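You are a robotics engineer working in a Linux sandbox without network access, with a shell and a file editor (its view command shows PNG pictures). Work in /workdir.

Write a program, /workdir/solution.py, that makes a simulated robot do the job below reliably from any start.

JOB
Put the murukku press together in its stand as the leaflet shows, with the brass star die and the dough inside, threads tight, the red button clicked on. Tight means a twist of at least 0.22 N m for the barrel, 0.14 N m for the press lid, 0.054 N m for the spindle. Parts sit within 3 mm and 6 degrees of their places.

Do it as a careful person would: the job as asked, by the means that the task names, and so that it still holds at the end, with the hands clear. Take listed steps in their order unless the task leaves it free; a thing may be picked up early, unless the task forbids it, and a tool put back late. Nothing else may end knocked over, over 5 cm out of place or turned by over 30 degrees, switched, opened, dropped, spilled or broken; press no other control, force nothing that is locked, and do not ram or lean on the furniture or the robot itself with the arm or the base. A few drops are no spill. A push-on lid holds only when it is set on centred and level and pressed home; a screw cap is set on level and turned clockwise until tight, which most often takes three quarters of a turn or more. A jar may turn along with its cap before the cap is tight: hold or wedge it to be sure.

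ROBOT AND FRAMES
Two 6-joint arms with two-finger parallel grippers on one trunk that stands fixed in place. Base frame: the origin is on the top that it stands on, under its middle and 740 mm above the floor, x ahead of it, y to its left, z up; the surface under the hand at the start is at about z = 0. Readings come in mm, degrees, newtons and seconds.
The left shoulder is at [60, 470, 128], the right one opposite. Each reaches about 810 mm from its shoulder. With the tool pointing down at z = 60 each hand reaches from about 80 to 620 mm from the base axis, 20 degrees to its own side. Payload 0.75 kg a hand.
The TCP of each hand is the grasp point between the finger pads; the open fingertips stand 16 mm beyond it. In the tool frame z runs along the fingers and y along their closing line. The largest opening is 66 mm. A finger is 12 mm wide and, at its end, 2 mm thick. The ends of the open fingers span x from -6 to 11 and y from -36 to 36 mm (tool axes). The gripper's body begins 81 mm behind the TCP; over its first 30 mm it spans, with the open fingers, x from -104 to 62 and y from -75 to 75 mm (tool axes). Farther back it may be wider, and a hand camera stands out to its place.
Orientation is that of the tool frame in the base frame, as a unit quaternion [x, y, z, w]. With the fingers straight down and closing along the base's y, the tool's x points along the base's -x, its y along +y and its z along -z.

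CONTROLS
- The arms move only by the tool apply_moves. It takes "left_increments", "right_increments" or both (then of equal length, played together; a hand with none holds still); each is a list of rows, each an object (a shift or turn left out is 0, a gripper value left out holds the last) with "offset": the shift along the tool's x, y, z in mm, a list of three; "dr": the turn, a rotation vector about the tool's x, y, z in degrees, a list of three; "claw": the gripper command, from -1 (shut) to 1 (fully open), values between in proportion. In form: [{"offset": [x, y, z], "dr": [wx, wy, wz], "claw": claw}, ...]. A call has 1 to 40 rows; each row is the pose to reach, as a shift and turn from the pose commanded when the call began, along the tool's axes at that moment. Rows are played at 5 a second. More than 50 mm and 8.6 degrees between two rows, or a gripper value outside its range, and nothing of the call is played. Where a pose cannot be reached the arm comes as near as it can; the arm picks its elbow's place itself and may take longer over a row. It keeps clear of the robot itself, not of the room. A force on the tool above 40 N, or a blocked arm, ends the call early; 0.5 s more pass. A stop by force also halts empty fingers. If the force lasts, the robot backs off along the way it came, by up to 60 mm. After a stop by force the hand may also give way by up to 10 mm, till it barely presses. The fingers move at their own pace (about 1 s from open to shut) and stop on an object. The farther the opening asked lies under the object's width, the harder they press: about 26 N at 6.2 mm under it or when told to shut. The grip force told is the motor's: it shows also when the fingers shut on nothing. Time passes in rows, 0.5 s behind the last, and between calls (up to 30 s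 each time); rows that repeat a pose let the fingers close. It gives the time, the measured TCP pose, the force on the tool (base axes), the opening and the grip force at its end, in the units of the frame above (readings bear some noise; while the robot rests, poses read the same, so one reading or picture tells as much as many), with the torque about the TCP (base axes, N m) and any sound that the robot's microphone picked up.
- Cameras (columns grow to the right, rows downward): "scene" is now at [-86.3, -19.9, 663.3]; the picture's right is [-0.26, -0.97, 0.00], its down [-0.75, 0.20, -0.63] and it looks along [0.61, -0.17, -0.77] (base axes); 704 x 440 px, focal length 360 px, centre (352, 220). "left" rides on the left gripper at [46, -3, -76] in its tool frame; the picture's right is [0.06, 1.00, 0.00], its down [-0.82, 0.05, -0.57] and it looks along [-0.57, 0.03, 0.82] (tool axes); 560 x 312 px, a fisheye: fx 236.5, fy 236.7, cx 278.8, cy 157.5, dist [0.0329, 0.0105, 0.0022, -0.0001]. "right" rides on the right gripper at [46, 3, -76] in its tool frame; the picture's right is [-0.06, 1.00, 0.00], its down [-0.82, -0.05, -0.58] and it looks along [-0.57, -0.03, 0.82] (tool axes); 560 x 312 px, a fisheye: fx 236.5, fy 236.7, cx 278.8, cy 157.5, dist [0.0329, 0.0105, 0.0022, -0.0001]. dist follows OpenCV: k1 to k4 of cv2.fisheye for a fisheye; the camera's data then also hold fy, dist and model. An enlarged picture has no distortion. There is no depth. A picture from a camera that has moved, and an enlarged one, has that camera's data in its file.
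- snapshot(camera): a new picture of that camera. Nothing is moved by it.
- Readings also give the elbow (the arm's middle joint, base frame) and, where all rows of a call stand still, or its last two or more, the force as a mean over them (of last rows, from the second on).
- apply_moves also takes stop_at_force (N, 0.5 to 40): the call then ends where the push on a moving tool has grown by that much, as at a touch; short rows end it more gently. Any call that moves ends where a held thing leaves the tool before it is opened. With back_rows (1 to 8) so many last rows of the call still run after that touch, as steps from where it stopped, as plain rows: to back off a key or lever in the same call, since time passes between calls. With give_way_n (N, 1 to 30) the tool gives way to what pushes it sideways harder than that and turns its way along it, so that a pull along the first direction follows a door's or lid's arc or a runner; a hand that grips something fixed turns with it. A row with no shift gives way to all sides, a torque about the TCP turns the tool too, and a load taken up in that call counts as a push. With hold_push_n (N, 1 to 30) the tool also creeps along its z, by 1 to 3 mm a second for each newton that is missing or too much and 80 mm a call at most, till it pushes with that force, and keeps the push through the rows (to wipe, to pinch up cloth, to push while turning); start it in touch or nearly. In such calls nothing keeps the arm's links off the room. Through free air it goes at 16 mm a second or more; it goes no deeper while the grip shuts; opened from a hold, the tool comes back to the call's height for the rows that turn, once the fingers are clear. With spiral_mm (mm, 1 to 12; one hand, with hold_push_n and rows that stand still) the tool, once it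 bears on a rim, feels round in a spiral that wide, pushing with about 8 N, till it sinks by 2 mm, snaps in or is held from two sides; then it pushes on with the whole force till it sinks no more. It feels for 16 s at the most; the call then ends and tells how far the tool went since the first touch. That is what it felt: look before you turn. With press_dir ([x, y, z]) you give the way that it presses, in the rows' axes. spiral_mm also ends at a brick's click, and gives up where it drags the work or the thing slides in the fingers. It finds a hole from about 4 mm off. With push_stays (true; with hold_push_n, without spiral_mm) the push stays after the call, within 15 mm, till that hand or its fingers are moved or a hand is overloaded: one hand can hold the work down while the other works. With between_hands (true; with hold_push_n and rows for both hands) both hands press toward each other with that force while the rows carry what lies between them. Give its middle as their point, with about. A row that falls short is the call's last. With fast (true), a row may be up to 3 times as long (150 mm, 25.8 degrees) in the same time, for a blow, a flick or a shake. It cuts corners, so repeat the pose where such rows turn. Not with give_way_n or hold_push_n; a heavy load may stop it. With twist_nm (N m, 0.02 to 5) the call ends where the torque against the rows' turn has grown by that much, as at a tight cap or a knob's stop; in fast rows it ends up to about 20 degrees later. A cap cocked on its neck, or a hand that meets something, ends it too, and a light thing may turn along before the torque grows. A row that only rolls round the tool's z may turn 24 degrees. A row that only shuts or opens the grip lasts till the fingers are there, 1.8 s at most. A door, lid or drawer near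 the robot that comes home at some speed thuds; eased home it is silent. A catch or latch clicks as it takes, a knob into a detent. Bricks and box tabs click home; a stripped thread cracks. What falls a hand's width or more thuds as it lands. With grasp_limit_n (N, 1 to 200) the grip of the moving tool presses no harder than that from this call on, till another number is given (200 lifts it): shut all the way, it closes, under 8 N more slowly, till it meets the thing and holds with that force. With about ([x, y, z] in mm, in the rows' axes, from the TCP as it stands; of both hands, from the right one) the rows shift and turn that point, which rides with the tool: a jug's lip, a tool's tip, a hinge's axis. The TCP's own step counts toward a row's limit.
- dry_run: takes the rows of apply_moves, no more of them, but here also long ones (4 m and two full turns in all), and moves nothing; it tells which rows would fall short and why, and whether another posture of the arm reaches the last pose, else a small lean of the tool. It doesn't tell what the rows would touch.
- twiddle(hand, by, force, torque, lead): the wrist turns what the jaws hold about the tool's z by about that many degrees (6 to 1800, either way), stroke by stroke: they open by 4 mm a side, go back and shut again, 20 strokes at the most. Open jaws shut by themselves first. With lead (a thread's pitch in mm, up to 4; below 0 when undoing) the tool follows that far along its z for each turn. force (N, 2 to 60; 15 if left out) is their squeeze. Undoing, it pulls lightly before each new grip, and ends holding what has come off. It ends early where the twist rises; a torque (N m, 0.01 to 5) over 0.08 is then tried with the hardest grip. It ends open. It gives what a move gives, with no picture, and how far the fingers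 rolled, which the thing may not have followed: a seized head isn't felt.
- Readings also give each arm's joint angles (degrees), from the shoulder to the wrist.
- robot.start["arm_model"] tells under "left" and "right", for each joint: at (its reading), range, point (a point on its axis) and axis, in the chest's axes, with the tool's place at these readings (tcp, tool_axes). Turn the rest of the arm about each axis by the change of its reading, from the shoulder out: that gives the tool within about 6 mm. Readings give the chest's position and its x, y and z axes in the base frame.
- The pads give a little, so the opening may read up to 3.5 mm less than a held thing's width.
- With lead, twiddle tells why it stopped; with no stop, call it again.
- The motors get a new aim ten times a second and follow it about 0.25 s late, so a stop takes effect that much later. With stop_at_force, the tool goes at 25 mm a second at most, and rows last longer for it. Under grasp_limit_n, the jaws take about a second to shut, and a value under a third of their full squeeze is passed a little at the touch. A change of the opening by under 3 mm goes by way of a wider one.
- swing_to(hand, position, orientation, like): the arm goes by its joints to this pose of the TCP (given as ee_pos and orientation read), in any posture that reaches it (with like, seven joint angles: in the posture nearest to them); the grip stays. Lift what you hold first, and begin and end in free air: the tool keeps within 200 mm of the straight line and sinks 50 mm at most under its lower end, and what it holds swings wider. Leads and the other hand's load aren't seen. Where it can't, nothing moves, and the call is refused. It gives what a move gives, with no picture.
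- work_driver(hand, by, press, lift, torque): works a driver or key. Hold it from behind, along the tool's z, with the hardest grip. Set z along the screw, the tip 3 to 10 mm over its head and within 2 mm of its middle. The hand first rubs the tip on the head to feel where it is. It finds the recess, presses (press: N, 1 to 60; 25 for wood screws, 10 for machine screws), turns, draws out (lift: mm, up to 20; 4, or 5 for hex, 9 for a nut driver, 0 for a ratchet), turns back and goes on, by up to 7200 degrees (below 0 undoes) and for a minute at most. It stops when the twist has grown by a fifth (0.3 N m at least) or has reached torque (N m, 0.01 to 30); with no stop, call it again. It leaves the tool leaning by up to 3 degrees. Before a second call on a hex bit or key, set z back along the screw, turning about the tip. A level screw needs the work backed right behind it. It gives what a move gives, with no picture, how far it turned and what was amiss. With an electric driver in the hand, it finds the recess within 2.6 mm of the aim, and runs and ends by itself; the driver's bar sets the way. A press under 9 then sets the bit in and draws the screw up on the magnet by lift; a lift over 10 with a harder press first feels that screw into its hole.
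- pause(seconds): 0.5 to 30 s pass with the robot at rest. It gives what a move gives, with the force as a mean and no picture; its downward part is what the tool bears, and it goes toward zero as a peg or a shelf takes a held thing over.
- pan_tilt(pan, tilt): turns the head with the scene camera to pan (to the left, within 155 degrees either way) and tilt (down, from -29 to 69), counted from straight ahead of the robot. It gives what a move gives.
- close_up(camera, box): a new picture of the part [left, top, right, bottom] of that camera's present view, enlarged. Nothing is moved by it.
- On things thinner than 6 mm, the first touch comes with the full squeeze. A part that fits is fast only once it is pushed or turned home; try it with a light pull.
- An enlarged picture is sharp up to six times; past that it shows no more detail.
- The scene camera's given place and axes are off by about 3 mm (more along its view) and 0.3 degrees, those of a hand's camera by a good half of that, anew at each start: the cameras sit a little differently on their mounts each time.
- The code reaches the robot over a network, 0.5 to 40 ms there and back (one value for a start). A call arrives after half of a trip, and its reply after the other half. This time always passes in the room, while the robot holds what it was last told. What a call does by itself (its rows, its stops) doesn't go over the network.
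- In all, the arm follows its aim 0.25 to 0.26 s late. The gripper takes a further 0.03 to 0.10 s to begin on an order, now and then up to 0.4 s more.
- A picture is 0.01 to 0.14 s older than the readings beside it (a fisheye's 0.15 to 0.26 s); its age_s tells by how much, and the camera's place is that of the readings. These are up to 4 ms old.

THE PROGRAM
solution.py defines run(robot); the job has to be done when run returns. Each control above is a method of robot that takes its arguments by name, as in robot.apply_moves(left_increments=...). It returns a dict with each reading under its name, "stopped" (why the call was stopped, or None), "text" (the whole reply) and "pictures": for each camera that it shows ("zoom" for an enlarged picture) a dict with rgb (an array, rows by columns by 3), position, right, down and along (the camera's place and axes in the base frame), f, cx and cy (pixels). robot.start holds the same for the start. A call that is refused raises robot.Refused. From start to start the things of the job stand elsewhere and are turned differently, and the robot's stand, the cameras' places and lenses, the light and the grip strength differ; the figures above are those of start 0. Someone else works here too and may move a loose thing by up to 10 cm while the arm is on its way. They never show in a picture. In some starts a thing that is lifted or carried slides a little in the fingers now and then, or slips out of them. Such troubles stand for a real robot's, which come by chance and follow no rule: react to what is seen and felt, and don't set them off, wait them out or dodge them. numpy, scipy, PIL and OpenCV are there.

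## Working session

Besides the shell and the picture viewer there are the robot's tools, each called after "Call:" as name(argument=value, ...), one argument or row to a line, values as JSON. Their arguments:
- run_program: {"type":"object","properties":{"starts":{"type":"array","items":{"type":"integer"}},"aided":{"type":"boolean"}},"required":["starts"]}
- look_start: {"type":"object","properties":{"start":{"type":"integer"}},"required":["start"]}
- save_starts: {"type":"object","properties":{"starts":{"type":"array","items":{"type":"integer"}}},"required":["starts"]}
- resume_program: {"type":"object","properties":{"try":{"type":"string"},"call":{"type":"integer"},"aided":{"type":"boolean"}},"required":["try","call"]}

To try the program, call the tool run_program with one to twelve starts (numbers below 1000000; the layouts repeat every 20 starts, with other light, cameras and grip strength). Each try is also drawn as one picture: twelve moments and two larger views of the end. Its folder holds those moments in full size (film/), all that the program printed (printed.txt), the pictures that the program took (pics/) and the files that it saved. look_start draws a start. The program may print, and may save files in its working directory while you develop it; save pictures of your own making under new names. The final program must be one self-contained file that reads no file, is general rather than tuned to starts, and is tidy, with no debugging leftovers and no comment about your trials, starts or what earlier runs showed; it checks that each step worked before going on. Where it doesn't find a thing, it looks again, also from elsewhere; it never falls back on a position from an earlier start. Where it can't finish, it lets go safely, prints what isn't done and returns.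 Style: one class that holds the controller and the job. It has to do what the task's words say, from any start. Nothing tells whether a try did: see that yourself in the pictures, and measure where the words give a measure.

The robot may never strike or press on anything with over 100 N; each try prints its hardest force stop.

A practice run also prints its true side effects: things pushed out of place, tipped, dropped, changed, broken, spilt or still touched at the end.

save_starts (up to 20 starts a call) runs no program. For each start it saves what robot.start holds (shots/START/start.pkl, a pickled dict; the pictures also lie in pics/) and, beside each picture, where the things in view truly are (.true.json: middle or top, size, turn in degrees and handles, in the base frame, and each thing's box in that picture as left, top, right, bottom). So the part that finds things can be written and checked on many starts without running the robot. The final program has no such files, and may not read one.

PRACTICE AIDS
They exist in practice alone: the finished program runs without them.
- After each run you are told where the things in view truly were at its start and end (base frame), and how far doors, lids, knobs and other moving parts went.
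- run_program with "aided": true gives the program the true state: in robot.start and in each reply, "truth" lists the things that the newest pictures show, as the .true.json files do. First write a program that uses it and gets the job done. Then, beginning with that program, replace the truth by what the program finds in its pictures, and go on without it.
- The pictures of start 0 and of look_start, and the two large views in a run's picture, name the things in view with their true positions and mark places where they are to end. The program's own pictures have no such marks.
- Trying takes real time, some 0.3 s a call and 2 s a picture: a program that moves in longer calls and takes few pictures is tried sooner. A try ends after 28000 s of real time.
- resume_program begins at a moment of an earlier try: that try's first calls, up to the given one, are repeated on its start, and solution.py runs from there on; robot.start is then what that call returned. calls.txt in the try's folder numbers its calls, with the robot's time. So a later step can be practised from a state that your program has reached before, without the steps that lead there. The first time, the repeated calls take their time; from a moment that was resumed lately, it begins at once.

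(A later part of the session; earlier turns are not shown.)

```bash
cd /workdir; sed -n 420,872p press.py
```

```text
    samples, tally = {}, {}
    for round_, reach in enumerate(reaches):
        normal_matrix = np.eye(len(spread))
        pull = -np.concatenate([surprise(link) for link in links])
        camera = product(eye)
        poses = {name: product(chain) for name, (_, chain) in bodies.items()}
        tally = {name: np.zeros(2) for name in bodies}
        for k, picture in enumerate(pictures):
            for name, (shape, chain) in bodies.items():
                pose = poses[name]
                if round_ % 4 == 0:
                    others = [(bodies[other][0], poses[other], -0.15) for other in bodies if other != name]
                    others += [(solid, product(place), margin) for solid, place, margin in screens]
                    points, directions = visible_edges(picture, camera, shape, pose, others)
                    samples[k, name] = carry(inv(pose), points), directions @ pose[:3, :3]
                if len(samples[k, name][0]) < 5:
                    continue
                points, directions = carry(pose, samples[k, name][0]), samples[k, name][1] @ pose[:3, :3].T
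                scale = picture["f"] / np.linalg.norm(points - camera[:3, 3], axis=1).mean()
                width = np.clip(reach * scale, 2.0, 30.0)
                pixels, normals = edge_normals(picture, camera, points, directions)
                offset, strength = nearest_edges(picture, pixels, normals, width)
                moved = project(picture, camera, points[:, None] + 0.01 * np.eye(3)) - pixels[:, None]
                gain = (moved * normals[:, None]).sum(2) / 0.01
                jacobian = np.zeros((len(points), len(spread)))
                for links_here, sense in ((chain, 1), (eye, -1)):
                    for depth, link in enumerate(links_here):
                        if id(link) in column:
                            frame = product(links_here[:depth + 1])
                            twist = np.c_[gain @ frame[:3, :3], np.cross(points - frame[:3, 3], gain) @ frame[:3, :3]]
                            jacobian[:, column[id(link)]:column[id(link)] + 6] += sense * twist
                jacobian = jacobian @ spread
                weight = strength / (strength + 6) / (1 + (offset / (0.4 * width)) ** 2)
                weight /= (0.3 ** 2 + (0.1 * scale) ** 2) * (1 + len(points) / 40)
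                normal_matrix += (jacobian.T * weight) @ jacobian
                pull += (jacobian.T * weight) @ offset
                tally[name] += ((strength > 0) & (np.abs(offset) < max(1.2, 0.6 * scale))).sum(), len(points)
        doubt = np.linalg.inv(normal_matrix)
        step = spread @ doubt @ pull
        for link in links:
            own = slice(column[id(link)], column[id(link)] + 6)
            link.pose, link.doubt = link.pose @ from_vector(step[own]), doubt[own, own]
    return {name: (met / max(count, 1), int(count)) for name, (met, count) in tally.items()}


def best_move(picture, camera, edges, frame, spread, tries=1500):
    """The rigid move of the edges that fits the picture best, and how well (0 to 1).

    edges lists (points, directions) for each thing. The move is drawn in the given frame,
    with the given leeway, and narrowed down round the best draws.
    """
    weight = np.concatenate([np.full(len(points), 1 / (len(points) + 30)) for points, _ in edges])
    if len(weight) < 8:
        return np.eye(4), 0.0
    some = np.linspace(0, len(weight) - 1, min(len(weight), 260)).astype(int)
    points, directions = (np.vstack(column)[some] for column in zip(*edges))
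    weight = weight[some] / weight[some].sum()
    pixels, normals = edge_normals(picture, camera, points, directions)
    local, eye = carry(inv(frame), points), inv(frame) @ camera
    random = np.random.default_rng(0)

    def seen(draws):
        moves = draws @ spread.T
        turned = local @ Rotation.from_rotvec(moves[:, 3:]).as_matrix().transpose(0, 2, 1)
        return project(picture, eye, (turned + moves[:, None, :3]).astype(np.float32))

    free = np.diag(spread) > 1e-5
    draws = random.normal(size=(tries, 6)) * free
    scatter = np.median(np.linalg.norm(seen(draws[:40]) - pixels, axis=2))
    for width in (0.4, 0.2, 0.1, 0.05):
        merit = edge_support(picture, seen(draws), normals, max(2.0, 0.9 * width * scatter)) @ weight
        order = np.argsort(0.003 * (draws ** 2).sum(1) - merit)
        best = draws[order[0]], merit[order[0]]
        draws = np.repeat(draws[order[:int(width * 100)]], int(tries / width / 170), axis=0)
        draws += 0.8 * width * random.normal(size=draws.shape) * free * random.random((len(draws), 1))
    return frame @ from_vector(spread @ best[0]) @ inv(frame), best[1]


# ---------------------------------------------------------------- the job

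BOARD_TOP = 12.0
PINCH = np.array([0.0, 0.0, 12.0])      # where the finger ends hold a thing, in the tool frame

ANY = range(0, 360, 10)
HOLDS = {   # height of the pinch over the part's foot, the width there, the headings that grip it
    "cup": (18.0, 54, range(30, 360, 60)), "star die": (3.0, 47, ANY), "barrel": (80.0, 48, ANY),
    "dough": (48.0, 38, ANY), "piston": (24.0, 16, ANY), "lid": (22.5, 22, ANY), "spindle": (65.0, 22, ANY),
    "crank": (7.0, 20, (0, 180)), "button": (10.0, 18, ANY),
}


class Trouble(Exception):
    """A step did not go as planned."""


class PressAssembler:
    """Drives the robot and does the job."""

    def __init__(self, robot):
        self.robot = robot
        self.things = {}
        self.built = ["stand"]
        self.arms = {hand: SimpleNamespace(error=np.zeros(18), doubt=np.diag(np.r_[LASTING, PASSING] ** 2), joints=None,
                                           slack=np.zeros(6), mount=None, held=None, grip=None) for hand in SIDE}
        self.lenses = robot.start["pictures"]
        self.note(robot.start)
        for hand, arm in self.arms.items():
            arm.mount = inv(self.pose(hand)) @ camera_pose(self.lenses[hand])

    # ------------------------------------------------------------ moving

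    def note(self, reply):
        """Take in the readings of a reply."""
        self.reply = reply
        for hand, arm in self.arms.items():
            read = shift(*reply[hand + "_ee_pos"])
            read[:3, :3] = Rotation.from_quat(reply[hand + "_orientation"]).as_matrix()
            joints = joints_for(hand, read)
            if arm.joints is not None:
                way = np.abs(joints - arm.joints) @ LEVER
                self.forget(hand, np.exp(-way / 200), min(way / 8, 0.4))
            arm.joints, arm.opening = joints, reply[hand + "_gripper_width"]
        return reply

    def forget(self, hand, kept, fresh):
        """Let the passing part of the arm's error, the play in its gears, fade and take on new doubt."""
        arm, fade = self.arms[hand], np.repeat([1.0, kept], 9)
        arm.error = arm.error * fade
        arm.doubt = arm.doubt * np.outer(fade, fade)
        arm.doubt[9:, 9:] += np.diag(PASSING ** 2) * max(1 - kept ** 2, fresh ** 2)

    def pose(self, hand, more=0.0):
        """Where the tool truly is, as well as that is known."""
        arm = self.arms[hand]
        error = arm.error[:9] + arm.error[9:] + more
        return shift(*error[6:]) @ tool_pose(hand, arm.joints + error[:6])

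    def reading(self, hand, pose):
        """What the joints read when the tool is truly at pose."""
        error = self.arms[hand].error[:9] + self.arms[hand].error[9:]
        return joints_for(hand, shift(*-error[6:]) @ pose) - error[:6]

    def belief(self, hand):
        """The tool's pose as an unknown to be fitted; its gain leads from the fit back to the arm's error."""
        arm, link = self.arms[hand], unknown(self.pose(hand))
        effect = np.array([to_vector(inv(link.pose) @ self.pose(hand, 0.01 * step)) / 0.01 for step in np.eye(9)]).T
        effect = np.c_[effect, effect]
        link.spread = np.linalg.cholesky(effect @ arm.doubt @ effect.T + leeway(0.1, 0.02) ** 2)
        link.gain = np.linalg.solve(link.spread, effect @ arm.doubt).T
        return link

    def learn(self, hand, link):
        arm = self.arms[hand]
        arm.error = arm.error + link.gain @ surprise(link)
        arm.doubt = arm.doubt - link.gain @ (np.eye(6) - link.doubt) @ link.gain.T

    def move(self, hand, *goals, speed=40.0, opening=None, **options):
        """Go through the goals on straight lines, at speed mm a row, aiming past the joints' friction."""
        path = [self.pose(hand)]
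        for goal in goals:
            mm, degrees = apart(path[-1], goal)
            count = int(np.ceil(max(mm / speed, degrees / min(7.0, max(2.0, speed / 4)), 1)))
            path += [between(path[-1], goal, k / count) for k in range(1, count + 1)]
        if apart(path[-2], path[-1])[0] > 12:
            path.insert(-1, between(path[-2], path[-1], 0.75))
        for first in range(1, len(path), 36):
            self.play(hand, [self.reading(hand, pose) for pose in path[first:first + 36]], opening, options)

    def play(self, hand, steps, opening, options):
        """Play one call's worth of joint readings to reach."""
        arm = self.arms[hand]
        before, slack, last = arm.joints, arm.slack, arm.joints
        aim = last_aim = tool_pose(hand, before + slack)
        rows = []
        for joints in steps:
            moving = np.abs(joints - last) * LEVER > 0.2
            slack = np.where(moving, np.sign(joints - last) * STICTION, slack)
            last = np.where(moving, joints, last)
            goal = tool_pose(hand, joints + slack)
            mm, degrees = apart(last_aim, goal)
            count = int(np.ceil(max(mm / 49, degrees / 8.4, 1)))
            for k in range(1, count + 1):
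                step = to_vector(inv(aim) @ between(last_aim, goal, k / count))
                rows.append({"offset": step[:3].tolist(), "dr": np.degrees(step[3:]).tolist()})
            last_aim = goal
        if len(rows) > 40:
            self.play(hand, steps[:len(steps) // 2], opening, options)
            return self.play(hand, steps[len(steps) // 2:], opening, options)
        if opening is not None:
            rows[0]["claw"] = float(np.clip(opening / 33 - 1, -1, 1))
        reply = self.note(self.robot.apply_moves(**{hand + "_increments": rows}, **options))
        lag = steps[-1] + slack - arm.joints
        arm.slack = np.clip(lag, -STICTION, STICTION)
        if np.abs(steps[-1] - before).max() < 5:
            arm.slack += 0.5 * np.clip(lag - arm.slack, -0.5, 0.5)
        if reply["stopped"]:
            arm.slack = np.zeros(6)
            raise Trouble(f"the {hand} arm was stopped: {reply['stopped']}")

    def jaws(self, hand, opening, **options):
        row = {"claw": float(np.clip(opening / 33 - 1, -1, 1))}
        self.note(self.robot.apply_moves(**{hand + "_increments": [row]}, **options))

    # ------------------------------------------------------------ looking with a hand

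    def wide_picture(self, camera):
        return dict(self.robot.snapshot(camera=camera)["pictures"][camera])

    def close_picture(self, camera, pose, points):
        """An enlarged picture round the points from a camera that stands at pose."""
        lens = self.lenses[camera]
        height, width = lens["rgb"].shape[:2]
        pixels = np.clip(project(lens, pose, points), 0, [width, height])
        middle = (pixels.min(0) + pixels.max(0)) / 2
        half = np.maximum((pixels.max(0) - pixels.min(0)) / 2 + 0.03 * lens["f"], 0.1 * lens["f"])
        frame = np.r_[np.maximum(middle - half, 0), np.minimum(middle + half, [width, height])]
        return dict(self.robot.close_up(camera=camera, box=[int(v) for v in frame])["pictures"]["zoom"])

    def calibrate_mount(self, hand):
        """Find how the camera sits on the hand from the outline of its own fingers."""
        arm = self.arms[hand]
        outline = finger_outline(arm.opening)
        picture = self.close_picture(hand, arm.mount, np.array([[3, -45, 10], [3, 45, 10], [-20, 0, -20.0]]))
        edges = visible_edges(picture, arm.mount, outline, np.eye(4))
        found, _ = best_move(picture, arm.mount, [edges], np.eye(4), leeway(2.5, 0))
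        mount = unknown(arm.mount, 2.0, 0.2)
        mount.pose = inv(found) @ arm.mount
        met, _ = fit_edges([picture], [mount], {"fingers": (outline, [])}, [], (2, 1.5, 1, 1, 0.6, 0.6))["fingers"]
        if met > 0.6:
            arm.mount = mount.pose
        return met > 0.6

    def finger_screen(self, hand, chain):
        return fingers(self.arms[hand].opening), chain, 1.2

    def look(self, hand, focus=None, loose=0.0, wide=True, slid=0.0):
        """Find the hand's true pose, that of the focus and that of the held part from the hand's camera.

        The focus may be loose mm off its known place, the held part slid mm off its known grip.
        Returns how well each thing in view was met.
        """
        arm, tool = self.arms[hand], self.belief(hand)
        eye = [tool, arm.mount]
        bodies = {name: (SHAPES[name], [self.loose_pose(name, loose if name == focus else 1.0)])
                  for name in self.things if name != "leaflet"}
        screens = [(SHAPES["leaflet"], [self.things["leaflet"]], 8.0), self.finger_screen(hand, [tool])]
        load = [(SHAPES[arm.held], [tool, arm.grip], 1.0 + slid)] if arm.held else []
        pictures = []
        if wide:
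            pictures.append(self.wide_picture(hand))
            self.shake_down(pictures[0], eye, tool, bodies, screens + load)
            fit_edges(pictures, eye, bodies, screens + load, (4, 3, 2, 2))
        if focus:
            subject = carry(self.things[focus], self.telling_points(focus))
            if arm.held:
                subject = np.vstack([subject, carry(tool.pose @ arm.grip, self.telling_points(arm.held, True))])
            pictures.append(self.close_picture(hand, product(eye), subject))
        if arm.held:
            pinch = unknown(shift(*PINCH), (0.3 + slid, 0.3, 0.3 + slid), (0.5 + slid, 0.5 + 2 * slid, 0.5 + slid))
            held = {arm.held: (SHAPES[arm.held], [tool, pinch, shift(*-PINCH) @ arm.grip])}
            if slid:
                self.shake_down(pictures[-1], eye, pinch, held, screens)
            load = [(*held[arm.held], 1.0)]
        if focus and loose:
            self.shake_down(pictures[-1], eye, bodies[focus][1][0], {focus: bodies[focus]}, screens + load)
        elif not wide:
            self.shake_down(pictures[-1], eye, tool, bodies, screens + load)
        if arm.held:
            bodies.update(held)
        met = fit_edges(pictures, eye, bodies, screens, (2, 1.5, 1.2, 1, 0.8, 0.6, 0.6))
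        self.learn(hand, tool)
        if focus and loose:
            self.things[focus] = product(bodies[focus][1])
        if arm.held:
            arm.grip = product(held[arm.held][1][1:])
        return met

    @staticmethod
    def shake_down(picture, eye, link, bodies, screens):
        """Search one unknown link, in the eye's chain or in the bodies', over all its leeway."""
        camera, poses = product(eye), {name: product(chain) for name, (_, chain) in bodies.items()}
        blinds = [(shape, product(chain), margin) for shape, chain, margin in screens]
        edges = [visible_edges(picture, camera, shape, poses[name], blinds + [
            (bodies[other][0], poses[other], -0.15) for other in bodies if other != name], spacing=7.0)
            for name, (shape, _) in bodies.items()]
        chain = eye if link is eye[0] else next(iter(bodies.values()))[1]
        frame = product(chain[:[id(one) for one in chain].index(id(link)) + 1])
        move, _ = best_move(picture, camera, edges, frame, 1.3 * link.spread)
        link.pose = link.pose @ inv(frame) @ (inv(move) if chain is eye else move) @ frame

    def loose_pose(self, name, loose):
        pose = self.things[name]
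        if name in self.built:
            return unknown(pose, 0.2, (0.1, 0.1, 0.5))
        if tilt_of(pose) > 2:
            return unknown(pose, loose, 2 * loose)
        return unknown(pose, (loose, loose, 0.1), (0, 0, 0.2 if name == "board" else 2 * loose))

    @staticmethod
    def telling_points(name, held=False):
        """The part of a thing that a close look should take in."""
        points = SKINS[name]
        if name == "stand":
            return points[points[:, 2] > 20]
        if name == "crank":
            return points[points[:, 0] < 30]
        return points if held else points[points[:, 2] > points[:, 2].max() - 40]

    # ------------------------------------------------------------ planning

    def strain(self, hand, pose):
        """What a pose costs the arm; infinite where it is out of reach."""
        joints = self.reading(hand, pose)
        room = np.minimum(joints - JOINT_LOW, JOINT_HIGH - joints)
        if room.min() < 0:
            return np.inf
        return np.maximum(1 - room / [10, 10, 15, 80, 10, 50], 0).sum() + (joints[3] / 60) ** 2 + (joints[5] / 150) ** 2

    def clearance(self, hand, pose, opening, ignore=(), load=None):
        """Roughly the gap in mm between the hand, with its forearm and its load, and all else."""
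        forearm = link_frames(hand, joints_for(hand, pose))[3]
        parts = [(solid, pose) for solid in fingers(round(opening)) + PALM] + [(FOREARM, forearm)]
        if load:
            parts.append((WRAPS[load[0]], pose @ load[1]))
        points = np.vstack([carry(place, SKINS[name]) for name, place in self.things.items()
                            if name not in (*ignore, "board")])
        gap = np.inf
        for solid, frame in parts:
            corners = carry(frame, solid.corners)
            near = points[((points > corners.min(0) - 30) & (points < corners.max(0) + 30)).all(1)]
            if len(near):
                gap = min(gap, (carry(inv(frame), near) @ solid.planes[:, :3].T + solid.planes[:, 3]).max(1).min())
            gap = min(gap, 30.0, 4 * (corners[:, 2].min() - BOARD_TOP) + 10)
        return gap

    def raised(self, hand, pose, z):
        """The pose lifted to at least z, and drawn in as far as the reach demands."""
        pose = shift(0, 0, max(z - pose[2, 3], 0)) @ pose
        inward = shoulder(hand) - (pose[:3, 3] - 200 * pose[:3, 2])
        inward = shift(*(5 * inward[:2] / np.linalg.norm(inward[:2])))
        for _ in range(60):
            if self.reading(hand, pose)[2] > JOINT_LOW[2]:
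                break
            pose = inward @ pose
        return pose

    def travel(self, hand, goal, opening=None):
        """Go to the goal on the lowest arc that clears everything."""
        arm, start = self.arms[hand], self.pose(hand)
        load = (arm.held, arm.grip) if arm.held else None
        width, best = max(arm.opening, opening or 0), (-np.inf, None)
        for z in np.arange(min(start[2, 3], goal[2, 3]), 380, 30):
            ends = [joints_for(hand, self.raised(hand, pose, z)) for pose in (start, goal)]
            count = 2 + int(np.abs(ends[1] - ends[0]) @ LEVER / 45)
            arc = [tool_pose(hand, joints) for joints in np.linspace(*ends, count)]
            gap = min(self.clearance(hand, pose, width, (arm.held,), load) for pose in arc)
            if gap > best[0] + 1:
                best = gap, arc
            if gap >= 20:
                break
        self.move(hand, *best[1], goal, opening=opening)

    def stance(self, hand, name, place, pitch, opening, ignore, rise=30.0):
        """The cheapest heading to hold a part that stands at place: its cost and the tool's pose."""
        height, _, headings = HOLDS[name]
        best = np.inf, None
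        for heading in headings:
            tool = place @ shift(0, 0, height) @ pointing(heading, pitch) @ shift(*-PINCH)
            cost = max(self.strain(hand, tool), self.strain(hand, shift(0, 0, rise) @ tool))
            if cost < best[0]:
                gap = self.clearance(hand, tool, opening, ignore)
                cost += np.inf if gap < 1 else 3 * max(1 - gap / 12, 0)
                if cost < best[0]:
                    best = cost, tool
        return best

    def plan_carry(self, name, seat, hands=tuple(SIDE), pitches=range(0, 55, 10)):
        """The cheapest way for one hand to take a part to seat: cost, hand, grip and the part's end pose."""
        best = np.inf, None, None, None
        for hand in hands:
            for pitch in pitches:
                cost = (abs(pitch - 10) / 25) ** 2
                if cost < best[0]:
                    taking, start = self.stance(hand, name, self.things[name], pitch, self.gape(name), (name,))
                    cost += taking
                if cost < best[0]:
                    setting, end = self.stance(hand, name, seat, pitch, HOLDS[name][1] + 8, (name, *self.built))
                    if cost + setting < best[0]:
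                        grip = inv(start) @ self.things[name]
                        best = cost + setting, hand, grip, end @ grip
        return best

    @staticmethod
    def gape(name):
        return min(HOLDS[name][1] + 22, 66)

    # ------------------------------------------------------------ handling

    def park(self, hand):
        self.travel(hand, shift(300, -480 * SIDE[hand], 230) @ pointing(0, 10))

    def take(self, hand, name, grip, force=200):
        """Pick a part up, going by sight."""
        arm = self.arms[hand]
        planned = self.things[name] @ inv(grip)

        def grasp(rise):
            if HOLDS[name][2] is ANY and tilt_of(self.things[name]) < 3:
                return shift(*self.things[name][:3, 3] - (planned @ grip)[:3, 3] + rise * UP) @ planned
            return shift(0, 0, rise) @ self.things[name] @ inv(grip)

        above = SKINS[name][:, 2].max() - HOLDS[name][0] if name != "crank" else 5
        self.travel(hand, self.raised(hand, grasp(0), grasp(above + 45)[2, 3]), opening=self.gape(name))
        self.look(hand, name, loose=3)
        self.move(hand, grasp(above + 14), speed=15)
        self.look(hand, name, wide=False)
        self.move(hand, grasp(0), speed=8)
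        for _ in range(4):
            self.look(hand, name, wide=False)
            miss = (inv(self.pose(hand)) @ grasp(0) @ shift(*PINCH))[:3, 3] - PINCH
            if np.abs(miss).max() < 1.5:
                break
            self.move(hand, grasp(0), speed=8)
        self.jaws(hand, 0, grasp_limit_n=force)
        arm.held, arm.grip = name, inv(self.pose(hand)) @ self.things.pop(name)
        centre = carry(arm.grip, HOLDS[name][0] * UP)
        arm.grip = shift(0, -centre[1], 0) @ arm.grip
        print("took", name, "width", arm.opening, "miss", miss)
        self.move(hand, self.raised(hand, self.pose(hand), self.pose(hand)[2, 3] + 35), speed=15)

    def align(self, hand, onto, goal, within=1.0, tries=5):
        """Bring the held part's foot to the goal by sight; returns the miss that is left."""
        arm = self.arms[hand]
        for k in range(tries + 1):
            self.look(hand, onto, wide=False)
            miss = (self.pose(hand) @ arm.grip)[:3, 3] - goal[:3, 3]
            if k == tries or np.hypot(*miss[:2]) < within and abs(miss[2]) < 2.5:
                return miss
            self.move(hand, goal @ inv(arm.grip), speed=8)

    def push(self, hand, force, rows=3, **options):
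        """Creep straight down till the tool bears with that force."""
        down = -self.pose(hand)[2, :3]
        self.note(self.robot.apply_moves(**{hand + "_increments": [{}] * rows}, hold_push_n=force,
                                         press_dir=down.tolist(), **options))
        self.arms[hand].slack = np.zeros(6)
        self.forget(hand, 1.0, 1.5)

    def let_go(self, hand, extra=10):
        arm = self.arms[hand]
        self.things[arm.held] = self.pose(hand) @ arm.grip
        arm.held = None
        self.jaws(hand, arm.opening + extra)
```

```bash
cd /workdir; cat dev/hooks.py; cat solution.py; cat dev/sh.py dev/plot.py dev/util.py; ls runs; ls runs/013_start16 | head -50
```

```text
"""development helpers: overlays, logging, truth"""
import sys,time,pickle,json; sys.path.insert(0,'/workdir')
import numpy as np, cv2, press
from press import *
from PIL import Image
np.set_printoptions(precision=1,suppress=True,linewidth=200)
NAME={'die cup':'cup','dough roll':'dough','press crank':'crank','press lid':'lid','end button':'button','iron stand':'stand','press board':'board'}
def overlay(picture,eye,bodies,screens):
    cam=product(eye);img=picture['rgb'].copy();poses={n:product(c) for n,(s,c) in bodies.items()}
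    for k,(n,(s,c)) in enumerate(bodies.items()):
        oth=[(bodies[o][0],poses[o],-.15) for o in bodies if o!=n]+[(a,product(b),m) for a,b,m in screens]
        P,D=visible_edges(picture,cam,s,poses[n],oth,spacing=6)
        for u in project(picture,cam,P):cv2.circle(img,(int(u[0]*16),int(u[1]*16)),12,(0,255,255) if len(c)>1 else (255,0,255),-1,cv2.LINE_AA,4)
    return img
STATE={'n':0,'save':True,'last':None}
_fit=press.fit_edges
def fit_logged(pictures,eye,bodies,screens,reaches):
    out=_fit(pictures,eye,bodies,screens,reaches);STATE['last']=(pictures,eye,bodies,screens);return out
press.fit_edges=fit_logged
def dump(tag=''):
    pictures,eye,bodies,screens=STATE['last'];STATE['n']+=1
    for k,p in enumerate(pictures):
        Image.fromarray(overlay(p,eye,bodies,screens)).save(f"v{STATE['n']:03d}{'abc'[k]}.jpg",quality=92)
    pickle.dump(([{a:b for a,b in p.items() if isinstance(a,str) and a not in('smooth','colours')} for p in pictures],product(eye),{n:product(c) for n,(s,c) in bodies.items()},[(s,product(c),m) for s,c,m in screens]),open(f"v{STATE['n']:03d}.pkl",'wb'))
    return STATE['n']
def things_from_truth(tr):
    out={}
    for t in tr:
        n=NAME.get(t['name'],t['name']);P=shift(t['centre'][0],t['centre'][1],t['foot_top_z'][0])@turn(2,t['yaw'])
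        if n=='crank':P=P@shift(-31.8)
        if n=='leaflet':P=shift(t['centre'][0],t['centre'][1],12)
        if n=='board':
            P=shift(t['centre'][0]-65,t['centre'][1],12);out['mat']=P@shift(-100,-150);out['holder']=P@shift(20,-250);out['leaflet']=P@shift(233,200)
        out[n]=P
    return out
def fmt(P): return f"[{P[0,3]:.1f} {P[1,3]:.1f} {P[2,3]:.1f}] tilt {np.degrees(P[0,2]):.1f},{np.degrees(P[1,2]):.1f} yaw {yaw_of(P):.0f}"
def sheet(ims,cols,name='tmp/a.png',scale=1):
    ims=[np.array(Image.open(i).convert('RGB')) if isinstance(i,str) else i for i in ims]
    h=max(i.shape[0] for i in ims);w=max(i.shape[1] for i in ims);W=np.zeros((h*-(-len(ims)//cols),w*cols,3),np.uint8)
    for k,i in enumerate(ims):W[k//cols*h:k//cols*h+i.shape[0],k%cols*w:k%cols*w+i.shape[1]]=i
    if scale!=1:W=cv2.resize(W,None,fx=scale,fy=scale,interpolation=cv2.INTER_AREA)
    Image.fromarray(W).save('/workdir/'+name)

import os
if '/workdir'!=os.getcwd():sys.stdout=open('log.txt','w',buffering=1)
class Counter:
    def __init__(s,robot):s.r=robot;s.n=0;s.start=robot.start;s.Refused=robot.Refused;s.truth={t['name']:t for t in robot.start.get('truth',[])};s.log=open('replies.txt','w')
    def __getattr__(s,k):
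        f=getattr(s.r,k)
        def g(**kw):
            s.n+=1;r=f(**kw)
            for t in r.get('truth') or []:s.truth[t['name']]=t
            if k not in('snapshot','close_up'):print(s.n,k,{a:(len(b) if 'incr' in a else b) for a,b in kw.items()},r['text'],file=s.log,flush=True)
            return r
        return g
RNAME={v:k for k,v in NAME.items()}
class Dev(PressAssembler):
    def __init__(self,robot,path=None):
        if path is None:super().__init__(Counter(robot))
        else:
            d,n=pickle.load(open(path,'rb'));self.__dict__.update(d);self.robot=Counter(robot);self.robot.n=n;self.note(robot.start)
    def checkpoint(self,tag):
        self.note(self.robot.pause(seconds=.5))
        pickle.dump(({k:v for k,v in self.__dict__.items() if k!='robot'},self.robot.n),open(f'cp_{tag}.pkl','wb'));print(f'CHECKPOINT {tag} call {self.robot.n} t={self.reply["time"]}',flush=True)
    def true(self,n):
        t=self.robot.truth.get(RNAME.get(n,n));return f"T{t['centre'][:2]} z{t['foot_top_z']} y{t['yaw']:.0f} t{t['tilt']}" if t else ''
    def look(self,hand,focus=None,*a,**k):
        t0=time.process_time();H0=self.pose(hand);met=super().look(hand,focus,*a,**k);t1=time.process_time()-t0
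        arm=self.arms[hand];H=self.pose(hand)
        print(f"  look#{dump()} {hand[0]} {focus} dH {H[:3,3]-H0[:3,3]} {apart(H,H0)[1]:.1f}d",' '.join(f'{n}:{m:.2f}/{c}' for n,(m,c) in met.items() if n in(focus,arm.held)),
              'rest %.2f'%(sum(m*c for n,(m,c) in met.items() if n not in(focus,arm.held))/(1+sum(c for n,(m,c) in met.items() if n not in(focus,arm.held)))),('held '+fmt(H@arm.grip) if arm.held else (fmt(self.things[focus]) if focus else '')),self.true(arm.held or focus),flush=True)
        return met

def show(s,h):
    r=s.reply;t=r['text'].split('\n');k=[i for i,l in enumerate(t) if l.startswith('head pan')][0]
    print('   >',r['time'],'F',r[h+'_wrist_force'],'M',r[h+'_torque'],'w',r[h+'_gripper_width'],fmt(s.pose(h)@shift(*PINCH)@turn(1,180)),[l for l in t[:k] if not l.startswith(('left_','right_','chest','time'))][1:],t[k+1:],flush=True)
def begin(robot):
    s=Dev(robot);s.things=things_from_truth(robot.start['truth'])
    for h in SIDE:s.park(h);s.calibrate_mount(h)
    retruth(s)
    for h in SIDE:s.look(h)
    return s
def retruth(s):
    s.robot.snapshot(camera='scene');s.things.update({k:v for k,v in things_from_truth(list(s.robot.truth.values())).items() if k not in s.built})
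def bring(s,name,onto,seat,gap,within=1.2,force=200,**kw):
    cost,h,grip,end=s.plan_carry(name,shift(0,0,gap)@seat,**kw);arm=s.arms[h]
    print('PLAN',name,round(cost,2),h,joints_for(h,end@inv(grip)).round(),flush=True)
    o='left' if h=='right' else 'right'
    if abs(s.pose(o)[1,3])<400:s.park(o)
    s.take(h,name,grip,force)
    s.travel(h,s.raised(h,end@inv(arm.grip),(end@inv(arm.grip))[2,3]+28))
    s.look(h,onto,slid=2)
    s.move(h,shift(0,0,6)@end@inv(arm.grip),speed=10)
    print('aligned',s.align(h,onto,end,within))
    return h
def finish(s,h,name,seat,extra=10):
    s.let_go(h,extra);show(s,h);s.things[name]=seat@turn(2,yaw_of(inv(seat)@s.things[name]));s.built.append(name)
    s.move(h,s.raised(h,s.pose(h),s.pose(h)[2,3]+40),speed=15);s.look(h,name);s.checkpoint(name.replace(' ',''))

def peek(s,h,*names):
    s.robot.snapshot(camera='scene');s.robot.snapshot(camera=h);print('   TRUE',[(n,s.true(n)) for n in names],flush=True)
import sys; sys.path.insert(0,'/workdir/dev')
from hooks import *
def run(robot):
    s=Dev(robot,'/workdir/runs/013_start16/cp_barrel.pkl');h='left';arm=s.arms[h];S=s.things['stand'];Z=lambda z:S@shift(0,0,z)
    s.things['barrel']=Z(39)
    for k in range(4):
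        G=s.things['barrel']@shift(0,0,78)@pointing(90-57-40,0)@shift(*-PINCH)
        s.travel(h,shift(0,0,30)@G,opening=62);s.look(h,'barrel');s.move(h,G,speed=8)
        for _ in range(4):
            s.look(h,'barrel',wide=False);m=s.pose(h)[:3,3]-G[:3,3]
            if np.hypot(*m[:2])<.9:break
            s.move(h,G,speed=8)
        print(m,arm.joints)
        s.note(s.robot.twiddle(hand=h,by=720,force=25,torque=.35,lead=2));show(s,h);arm.slack*=0;peek(s,h,'barrel','cup')
        s.checkpoint(f'b{k}')
import sys,glob; sys.path.insert(0,'/workdir/dev')
from hooks import *
d=glob.glob(f'/workdir/runs/{sys.argv[1]}*')[0] if '_' not in sys.argv[1] else '/workdir/runs/'+sys.argv[1].replace('_','_start')
cols=int(sys.argv[2]);sc=float(sys.argv[3]);fs=[]
for a in sys.argv[4:]:
    fs+=sorted(glob.glob(f'{d}/v{int(a):03d}?.jpg'))[-1:] if a.isdigit() else sorted(glob.glob(f'{d}/{a}'))
sheet(fs,cols,scale=sc)
import numpy as np,cv2
def panel(series,w=600,h=260,title='',xs=None):
    img=np.full((h,w,3),255,np.uint8);cols=[(200,0,0),(0,0,220),(0,150,0),(200,120,0),(150,0,150),(0,150,150)]
    xs=xs or [np.arange(len(s)) for s in series]
    X=np.concatenate(xs);Y=np.concatenate(series);x0,x1,y0,y1=X.min(),X.max(),Y.min(),Y.max()+1e-9
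    f=lambda x,y:(int(40+(x-x0)/(x1-x0)*(w-50)),int(h-12-(y-y0)/(y1-y0)*(h-30)))
    st=10**np.floor(np.log10((y1-y0)/2));st*=2 if (y1-y0)/st>10 else 1
    for y in np.arange(np.ceil(y0/st)*st,y1,st):cv2.line(img,f(x0,y),f(x1,y),(220,220,220));cv2.putText(img,f'{y:.3g}' if abs(y)>1e-9 else '0',(0,f(x0,y)[1]+4),0,.35,(0,0,0))
    for x,s,c in zip(xs,series,cols):
        p=[f(a,b) for a,b in zip(x,s)];cv2.polylines(img,[np.array(p)],False,c,1,cv2.LINE_AA)
        for q in p:cv2.circle(img,q,1,c,-1)
    cv2.putText(img,title,(50,12),0,.45,(0,0,0));return img
import sys; sys.path.insert(0,'/workdir/dev')
from kin import *; from shapes import *
import json,pickle
from PIL import Image
np.set_printoptions(precision=2,suppress=True,linewidth=200)
def load(f):
    p=json.load(open(f+'.json'));p['rgb']=np.array(Image.open(f+'.png').convert('RGB'));return p
def truth(i):
    TR={}
    for c in['left','right','scene']:TR.update({t['name']:t for t in json.load(open(f'/workdir/shots/{i%20}/pics/000_{c}.true.json'))['things']})
    return TR
def truepose(t):
    B=T(rot(2,np.radians(t['yaw'])),t['centre'][:2]+[t['foot_top_z'][0]])
    return B@T(p=(-33,0,0)) if t['name']=='press crank' else B
def sheet(ims,cols,name='tmp/a.png',scale=1):
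    h=max(i.shape[0] for i in ims);w=max(i.shape[1] for i in ims);W=np.zeros((h*-(-len(ims)//cols),w*cols,3),np.uint8)
    for k,i in enumerate(ims):W[k//cols*h:k//cols*h+i.shape[0],k%cols*w:k%cols*w+i.shape[1]]=i
    if scale!=1:W=cv2.resize(W,None,fx=scale,fy=scale,interpolation=cv2.INTER_AREA)
    Image.fromarray(W).save('/workdir/'+name)
def world(i):
    TR=truth(i);S=np.array(TR['iron stand']['centre'][:2]+[12.])
    W={n:(SH[n],truepose(t)) for n,t in TR.items() if n in SH and t['tilt']==0}
    for n in['sev die','ribbon die']:
        if n in TR:W[n]=(SH['die'],truepose(TR[n]))
    W['holder']=(SH['holder'],T(p=S+[20,-250,0]));W['board']=(SH['board'],T(p=S));W['disc']=(SH['disc'],T(p=S+[-100,-150,0]))
    return W
002_start11
003_start17
004_start17
005_start17
006_start1
006_start12
006_start15
006_start4
006_start7
006_start9
007_start15
008_start15
008_start17
009_start15
010_start15
010_start16
011_start13
011_start16
012_start16
012_start8
013_start15
013_start16
014_start16
calls.txt
cp_barrel.pkl
cp_barrel_on.pkl
cp_barrel_over.pkl
cp_cup.pkl
cp_die_over.pkl
cp_stardie.pkl
film
film.png
pics
printed.txt
replies.txt
solution.py
v001.pkl
v001a.jpg
v002.pkl
v002a.jpg
v003.pkl
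v003a.jpg
v003b.jpg
v004.pkl
v004a.jpg
v005.pkl
v005a.jpg
v006.pkl
v006a.jpg
v007.pkl
v007a.jpg
v008.pkl
v008a.jpg
v009.pkl
v009a.jpg
v009b.jpg
v010.pkl
v010a.jpg
v011.pkl
v011a.jpg
v012.pkl
v012a.jpg
v012b.jpg
v013.pkl
v013a.jpg
v013b.jpg
v014.pkl
v014a.jpg
v015.pkl
v015a.jpg
v016.pkl
v016a.jpg
v017.pkl
```

```bash
cd /workdir; cat runs/013_start16/solution.py; cat runs/013_start16/printed.txt | cut -c1-330 | tail -60; cat runs/014_start16/log.txt | cut -c1-330
```

```text
import sys; sys.path.insert(0,'/workdir/dev')
from hooks import *
def run(robot):
    s=begin(robot);S=s.things['stand'];Z=lambda z:S@shift(0,0,z)
    h=bring(s,'cup','stand',Z(18),14);s.push(h,12,spiral_mm=5);show(s,h);finish(s,h,'cup',Z(18))
    h=bring(s,'star die','cup',Z(31),15,.8);s.checkpoint('die_over');finish(s,h,'star die',Z(31),6)
    h=bring(s,'barrel','cup',Z(34),13,pitches=[0]);s.checkpoint('barrel_over')
    s.push(h,10,spiral_mm=5);show(s,h);s.look(h,'cup',wide=False,slid=1);s.checkpoint('barrel_on')
    s.note(s.robot.twiddle(hand=h,by=720,force=25,torque=.35,lead=2));show(s,h)
    s.arms[h].slack*=0;s.things['barrel']=Z(34);s.built.append('barrel');s.arms[h].held=None
    s.look(h,'barrel');s.checkpoint('barrel')
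  look#1 l None dH [-1.9  2.7 10.3] 3.4d  rest 0.96  
  look#2 r None dH [-1.3 -2.3  8.5] 4.0d  rest 0.85  
PLAN cup 0.08 left [57. 30. 76.  1. 63. -3.]
  look#3 l cup dH [-3.6 -2.7 -6.5] 0.9d cup:0.93/2425 rest 0.87 [213.0 379.4 12.1] tilt -0.0,0.0 yaw -91 T[212.0, 379.0] z[12.0, 36.0] y-91 t0
  look#4 l cup dH [-0.5  0.3 -0.6] 0.2d cup:0.99/2060 rest 0.00 [213.0 379.4 12.1] tilt -0.0,0.0 yaw -91 T[212.0, 379.0] z[12.0, 36.0] y-91 t0
  look#5 l cup dH [-0.6  0.3  0.4] 0.1d cup:0.98/2057 rest 0.00 [213.0 379.4 12.1] tilt -0.0,0.0 yaw -91 T[212.0, 379.0] z[12.0, 36.0] y-91 t0
  look#6 l cup dH [ 0.5  0.3 -1.4] 0.1d cup:0.98/2109 rest 0.00 [213.0 379.4 12.1] tilt -0.0,0.0 yaw -91 T[212.0, 379.0] z[12.0, 36.0] y-91 t0
  look#7 l cup dH [-0.1 -0.6  0.1] 0.2d cup:0.98/2091 rest 0.00 [213.0 379.4 12.1] tilt -0.0,0.0 yaw -91 T[212.0, 379.0] z[12.0, 36.0] y-91 t0
  look#8 l cup dH [-0.4 -0.4 -0.8] 0.2d cup:0.98/2065 rest 0.00 [213.0 379.4 12.1] tilt -0.0,0.0 yaw -91 T[212.0, 379.0] z[12.0, 36.0] y-91 t0
took cup width 53.0 miss [-1.9 -1.2 -0.6]
  look#9 l stand dH [-4.3 -2.5 -6.8] 0.2d stand:0.58/843 cup:0.98/2264 rest 0.93 held [342.6 29.3 61.6] tilt -0.1,-1.1 yaw -150 T[342.0, 28.0] z[61.0, 87.0] y-150 t1
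  look#10 l stand dH [ 0.1 -1.5 -0.7] 0.3d stand:0.85/543 cup:1.00/1633 rest 0.00 held [346.9 29.1 46.1] tilt -0.1,-0.2 yaw -150 T[346.0, 30.0] z[47.0, 71.0] y-150 t1
  look#11 l stand dH [ 0.2 -0.3 -0.2] 0.4d stand:0.97/560 cup:0.99/1667 rest 0.00 held [345.8 29.8 41.6] tilt -0.1,0.1 yaw -150 T[345.0, 31.0] z[42.0, 67.0] y-150 t1
aligned [ 0.8 -0.2 -2.4]
   > 67.0 F [2.7, 4.2, 8.4] M [-0.01, 0.11, 0.06] w 53.0 [345.2 29.4 46.0] tilt -7.2,10.3 yaw -59 ['the left tool went since the first touch: [-0.5, 0.1, -0.6]'] []
   > 68.0 F [1.6, 4.4, 9.5] M [-0.17, 0.13, 0.05] w 62.4 [347.2 31.1 45.9] tilt -7.2,10.4 yaw -59 [] []
  look#12 l cup dH [ 3.3  2.2 -0.2] 0.3d cup:0.51/2364 rest 0.61 [345.0 30.0 30.0] tilt 0.0,0.0 yaw -149 T[345.0, 30.0] z[30.0, 54.0] y-150 t0
CHECKPOINT cup call 37 t=72.3
PLAN star die 0.0 left [58. 31. 76. -1. 63.  8.]
  look#13 l star die dH [-1.   0.3  1.5] 0.3d star die:0.95/447 rest 0.84 [376.2 280.9 24.0] tilt 0.0,0.0 yaw -91 T[375.0, 280.0] z[24.0, 27.0] y-90 t0
  look#14 l star die dH [-1.6 -0.1  2.8] 0.3d star die:1.00/355 rest 0.00 [376.2 280.9 24.0] tilt 0.0,0.0 yaw -91 T[375.0, 280.0] z[24.0, 27.0] y-90 t0
  look#15 l star die dH [ 0.7  0.3 -1.5] 0.4d star die:1.00/355 rest 0.00 [376.2 280.9 24.0] tilt 0.0,0.0 yaw -91 T[375.0, 280.0] z[24.0, 27.0] y-90 t0
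  look#16 l star die dH [ 0.9  0.3 -2.1] 0.3d star die:1.00/356 rest 0.00 [376.2 280.9 24.0] tilt 0.0,0.0 yaw -91 T[375.0, 280.0] z[24.0, 27.0] y-90 t0
  look#17 l star die dH [-0.7 -0.2  1.3] 0.1d star die:1.00/356 rest 0.00 [376.2 280.9 24.0] tilt 0.0,0.0 yaw -91 T[375.0, 280.0] z[24.0, 27.0] y-90 t0
  look#18 l star die dH [-0.5  0.2  0.8] 0.1d star die:1.00/355 rest 0.00 [376.2 280.9 24.0] tilt 0.0,0.0 yaw -91 T[375.0, 280.0] z[24.0, 27.0] y-90 t0
took star die width 45.4 miss [-1.5 -0.1  0.2]
  look#19 l cup dH [-0.3 -1.3 -2.2] 0.4d cup:0.93/1091 star die:0.99/414 rest 0.78 held [350.5 28.5 80.8] tilt 0.2,-1.1 yaw -110 T[349.0, 29.0] z[82.0, 86.0] y-109 t1
  look#20 l cup dH [ 1.  -0.4  3.2] 0.5d cup:1.00/842 star die:1.00/303 rest 0.87 held [348.8 27.0 66.8] tilt -0.6,0.2 yaw -109 T[347.0, 28.0] z[64.0, 68.0] y-109 t1
  look#21 l cup dH [-1.1  0.3 -3.2] 0.3d cup:0.99/785 star die:1.00/303 rest 0.92 held [345.2 27.8 58.8] tilt 0.0,0.2 yaw -110 T[344.0, 28.0] z[59.0, 64.0] y-109 t1
  look#22 l cup dH [ 0.2  0.1 -0.5] 0.1d cup:0.99/804 star die:1.00/303 rest 0.89 held [344.8 28.3 58.7] tilt -0.2,0.3 yaw -109 T[344.0, 29.0] z[59.0, 64.0] y-109 t1
  look#23 l cup dH [ 0.1 -0.6  0.2] 0.2d cup:0.99/780 star die:1.00/303 rest 0.89 held [344.4 29.4 58.7] tilt -0.1,0.2 yaw -110 T[343.0, 30.0] z[59.0, 64.0] y-110 t1
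  look#24 l cup dH [-0.2  0.3 -0.1] 0.1d cup:0.99/776 star die:1.00/302 rest 0.88 held [344.2 29.9 58.6] tilt -0.0,0.1 yaw -110 T[343.0, 30.0] z[59.0, 63.0] y-110 t1
  look#25 l cup dH [ 0. -0.  0.] 0.0d cup:0.99/774 star die:1.00/303 rest 0.88 held [344.2 29.9 58.7] tilt 0.1,0.0 yaw -110 T[343.0, 30.0] z[59.0, 63.0] y-110 t1
aligned [-0.8 -0.1  0.7]
CHECKPOINT die_over call 69 t=107.1
   > 108.9 F [-1.9, 1.3, -0.7] M [-0.08, -0.02, 0.02] w 51.0 [342.3 27.3 58.8] tilt -6.7,9.0 yaw -49 [] []
  look#26 l star die dH [-0.3  0.   0.3] 0.5d star die:0.93/236 rest 0.89 [345.0 30.0 43.0] tilt 0.0,0.0 yaw -110 T[344.0, 29.0] z[43.0, 46.0] y-112 t0
CHECKPOINT stardie call 74 t=112.8
PLAN barrel 0.16 left [57. 37. 49. -0. 94.  7.]
  look#27 l barrel dH [-0.7  0.1  2. ] 0.5d barrel:0.82/1116 rest 0.87 [168.6 160.1 12.0] tilt 0.0,-0.0 yaw 29 T[169.0, 159.0] z[12.0, 107.0] y30 t0
  look#28 l barrel dH [-0.3  1.1 -1.8] 0.3d barrel:0.96/915 rest 0.97 [168.6 160.1 12.0] tilt 0.0,-0.0 yaw 29 T[169.0, 159.0] z[12.0, 107.0] y30 t0
  look#29 l barrel dH [-0.6 -0.2  0.5] 0.2d barrel:0.98/822 rest 0.99 [168.6 160.1 12.0] tilt 0.0,-0.0 yaw 29 T[169.0, 159.0] z[12.0, 107.0] y30 t0
  look#30 l barrel dH [ 0.5 -0.3 -0.8] 0.2d barrel:0.98/823 rest 0.98 [168.6 160.1 12.0] tilt 0.0,-0.0 yaw 29 T[169.0, 159.0] z[12.0, 107.0] y30 t0
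  look#31 l barrel dH [-0.9 -0.1 -1.4] 0.2d barrel:0.98/837 rest 0.99 [168.6 160.1 12.0] tilt 0.0,-0.0 yaw 29 T[169.0, 159.0] z[12.0, 107.0] y30 t0
took barrel width 46.6 miss [-1.4  1.2 -0.7]
  look#32 l cup dH [-0.2 -0.7  0. ] 0.1d cup:0.90/814 barrel:0.93/903 rest 0.72 held [346.3 30.0 86.4] tilt 0.8,-0.4 yaw 51 T[347.0, 29.0] z[85.0, 181.0] y51 t1
  look#33 l cup dH [0.8 0.3 1. ] 0.5d cup:0.96/567 barrel:0.98/672 rest 0.70 held [347.3 29.2 57.9] tilt 1.2,-0.4 yaw 51 T[348.0, 28.0] z[56.0, 151.0] y50 t1
  look#34 l cup dH [1.5 0.6 0.1] 0.3d cup:0.96/485 barrel:0.98/687 rest 0.73 held [344.7 30.0 58.8] tilt -0.2,0.2 yaw 50 T[343.0, 29.0] z[57.0, 153.0] y49 t1
aligned [-0.3 -0.  -0.2]
CHECKPOINT barrel_over call 95 t=140.1
   > 158.0 F [4.7, -3.5, 15.3] M [0.23, 0.19, -0.11] w 46.6 [345.2 29.2 133.9] tilt -2.7,2.1 yaw -51 ['the left tool went since the first touch: [0.8, -2.0, -1.1]'] []
  look#35 l cup dH [-1.4  1.8 -1.1] 0.8d cup:0.96/372 barrel:0.98/633 rest 0.66 held [344.5 30.5 52.9] tilt 0.4,-0.8 yaw 50 T[345.0, 27.0] z[52.0, 149.0] y50 t2
CHECKPOINT barrel_on call 98 t=160.2
   > 189.9 F [-4.2, 6.0, -5.4] M [-0.09, -0.01, 0.06] w 65.9 [343.8 27.9 167.2] tilt -1.1,0.5 yaw 131 [] ['stopped: the force on the tool changed by as much as was asked; the commanded pose is now the measured one', 'fingers rolled: 150.0', 'strokes: 2']
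  look#36 l barrel dH [ 0.8 -0.6 -2.1] 0.4d barrel:0.82/1123 rest 0.84 [345.0 30.0 46.0] tilt 0.0,0.0 yaw -90 T[345.0, 29.0] z[51.0, 146.0] y-100 t0
CHECKPOINT barrel call 102 t=192.4
  look#1 l barrel dH [-1.1 -1.1 -0.3] 0.4d barrel:0.36/1102 rest 0.82 [345.0 30.0 51.0] tilt 0.0,0.0 yaw -90 T[227.0, 43.0] z[7.0, 79.0] y-97 t99
  look#2 l barrel dH [ 0.2 -0.3  1.4] 0.3d barrel:0.27/813 rest 0.89 [345.0 30.0 51.0] tilt 0.0,0.0 yaw -90 T[227.0, 43.0] z[7.0, 79.0] y-97 t99
  look#3 l barrel dH [ 0.1 -0.8 -0.7] 0.4d barrel:0.30/806 rest 0.93 [345.0 30.0 51.0] tilt 0.0,0.0 yaw -90 T[227.0, 43.0] z[7.0, 79.0] y-97 t99
  look#4 l barrel dH [ 1.   0.7 -3.9] 0.4d barrel:0.32/790 rest 0.88 [345.0 30.0 51.0] tilt 0.0,0.0 yaw -90 T[227.0, 43.0] z[7.0, 79.0] y-97 t99
[ 0.1  0.6 -5.7] [ 56.2  36.9  52.    0.7  94.  -43.4]
   > 207.3 F [-1.5, 2.5, -4.6] M [-0.07, 0.0, -0.08] w 0.1 [345.6 30.7 125.8] tilt 0.1,-0.7 yaw -97 [] ['fingers rolled: 0.0', 'strokes: 0', 'stopped: the jaws are shut, and hold nothing']
   TRUE [('barrel', 'T[227.0, 43.0] z[7.0, 79.0] y-97 t99'), ('cup', 'T[345.0, 30.0] z[30.0, 54.0] y-150 t0')]
CHECKPOINT b0 call 115 t=208.3
  look#5 l barrel dH [-1.2 -0.2  2.7] 0.4d barrel:0.37/1073 rest 0.82 [345.0 30.0 51.0] tilt 0.0,0.0 yaw -90 T[227.0, 43.0] z[7.0, 79.0] y-97 t99
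  look#6 l barrel dH [-0.6 -0.3  0.2] 0.2d barrel:0.28/817 rest 0.81 [345.0 30.0 51.0] tilt 0.0,0.0 yaw -90 T[227.0, 43.0] z[7.0, 79.0] y-97 t99
  look#7 l barrel dH [-0.3 -0.8 -0.7] 0.2d barrel:0.28/808 rest 0.90 [345.0 30.0 51.0] tilt 0.0,0.0 yaw -90 T[227.0, 43.0] z[7.0, 79.0] y-97 t99
[-0.5 -0.  -2.3] [ 55.8  36.4  52.8   1.3  93.  -43.6]
   > 219.2 F [-6.6, 9.3, -2.5] M [-0.01, -0.03, 0.05] w 0.0 [344.1 31.6 123.1] tilt 0.7,-0.7 yaw -97 [] ['fingers rolled: 0.0', 'strokes: 0', 'stopped: the jaws are shut, and hold nothing']
   TRUE [('barrel', 'T[227.0, 43.0] z[7.0, 79.0] y-97 t99'), ('cup', 'T[345.0, 30.0] z[30.0, 54.0] y-150 t0')]
CHECKPOINT b1 call 126 t=220.3
  look#8 l barrel dH [ 0.5 -0.2  0.2] 0.1d barrel:0.35/1080 rest 0.84 [345.0 30.0 51.0] tilt 0.0,0.0 yaw -90 T[227.0, 43.0] z[7.0, 79.0] y-97 t99
  look#9 l barrel dH [-0.  -0.1  0.6] 0.1d barrel:0.27/808 rest 0.90 [345.0 30.0 51.0] tilt 0.0,0.0 yaw -90 T[227.0, 43.0] z[7.0, 79.0] y-97 t99
  look#10 l barrel dH [-0.2  0.2 -1.5] 0.3d barrel:0.28/821 rest 0.86 [345.0 30.0 51.0] tilt 0.0,0.0 yaw -90 T[227.0, 43.0] z[7.0, 79.0] y-97 t99
  look#11 l barrel dH [ 0.9 -0.7 -0.8] 0.2d barrel:0.30/822 rest 0.88 [345.0 30.0 51.0] tilt 0.0,0.0 yaw -90 T[227.0, 43.0] z[7.0, 79.0] y-97 t99
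  look#12 l barrel dH [ 0.4 -0.2 -0.1] 0.2d barrel:0.29/807 rest 0.81 [345.0 30.0 51.0] tilt 0.0,0.0 yaw -90 T[227.0, 43.0] z[7.0, 79.0] y-97 t99
[-1.5  0.8 -0.2] [ 56.1  36.1  52.5   1.2  93.2 -43.2]
   > 234.8 F [7.9, -11.8, 2.6] M [0.09, -0.04, 0.05] w 0.0 [345.6 29.3 130.4] tilt -0.3,0.6 yaw -97 [] ['fingers rolled: 0.0', 'strokes: 0', 'stopped: the jaws are shut, and hold nothing']
   TRUE [('barrel', 'T[227.0, 43.0] z[7.0, 79.0] y-97 t99'), ('cup', 'T[345.0, 30.0] z[30.0, 54.0] y-150 t0')]
CHECKPOINT b2 call 142 t=235.8
  look#13 l barrel dH [-0.9 -0.2  1.3] 0.2d barrel:0.35/1086 rest 0.83 [345.0 30.0 51.0] tilt 0.0,0.0 yaw -90 T[227.0, 43.0] z[7.0, 79.0] y-97 t99
  look#14 l barrel dH [ 0.5 -1.  -0.9] 0.2d barrel:0.29/830 rest 0.87 [345.0 30.0 51.0] tilt 0.0,0.0 yaw -90 T[227.0, 43.0] z[7.0, 79.0] y-97 t99
  look#15 l barrel dH [ 0.3 -0.5 -0.5] 0.2d barrel:0.29/827 rest 0.89 [345.0 30.0 51.0] tilt 0.0,0.0 yaw -90 T[227.0, 43.0] z[7.0, 79.0] y-97 t99
[0.1 0.4 1.5] [ 55.9  35.7  53.3   1.1  93.  -43.5]
   > 246.3 F [2.7, -2.8, 2.6] M [0.08, 0.01, -0.05] w 0.0 [344.8 30.5 129.7] tilt 0.1,-0.1 yaw -97 [] ['fingers rolled: 0.0', 'strokes: 0', 'stopped: the jaws are shut, and hold nothing']
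   TRUE [('barrel', 'T[227.0, 43.0] z[7.0, 79.0] y-97 t99'), ('cup', 'T[345.0, 30.0] z[30.0, 54.0] y-150 t0')]
CHECKPOINT b3 call 153 t=247.4
```

View /workdir/start0/pics/000_scene.png

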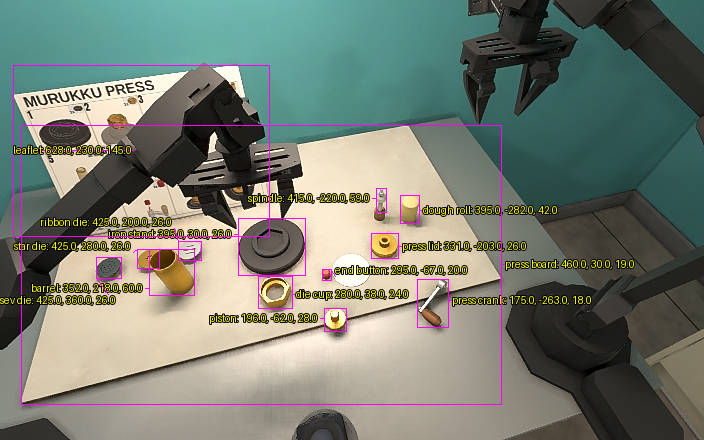

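```bash
cd /workdir; ls tmp pics | head -80; ls runs/002_start11/ runs/002_start11/pics | head -80
```

```text
pics:

tmp:
a.png
all0.png
all10.png
an1.py
an2.py
b.png
data16.pkl
err.py
err2.py
fing.py
h_barrel.png
h_button.png
h_crank.png
h_cup.png
h_dough.png
h_lid.png
h_piston.png
h_spindle.png
h_stand.png
h_star die.png
hough.py
kin0.py
leaf.png
left.png
loc.pkl
loc.py
o_barrel.png
o_button.png
o_crank.png
o_cup.png
o_dough.png
o_lid.png
o_piston.png
o_spindle.png
o_stand.png
o_star die.png
ov.py
p.py
p2.py
parts.png
right.png
runs/002_start11/:
pics

runs/002_start11/pics:
000_left.json
000_left.png
000_right.json
000_right.png
000_scene.json
000_scene.png
```

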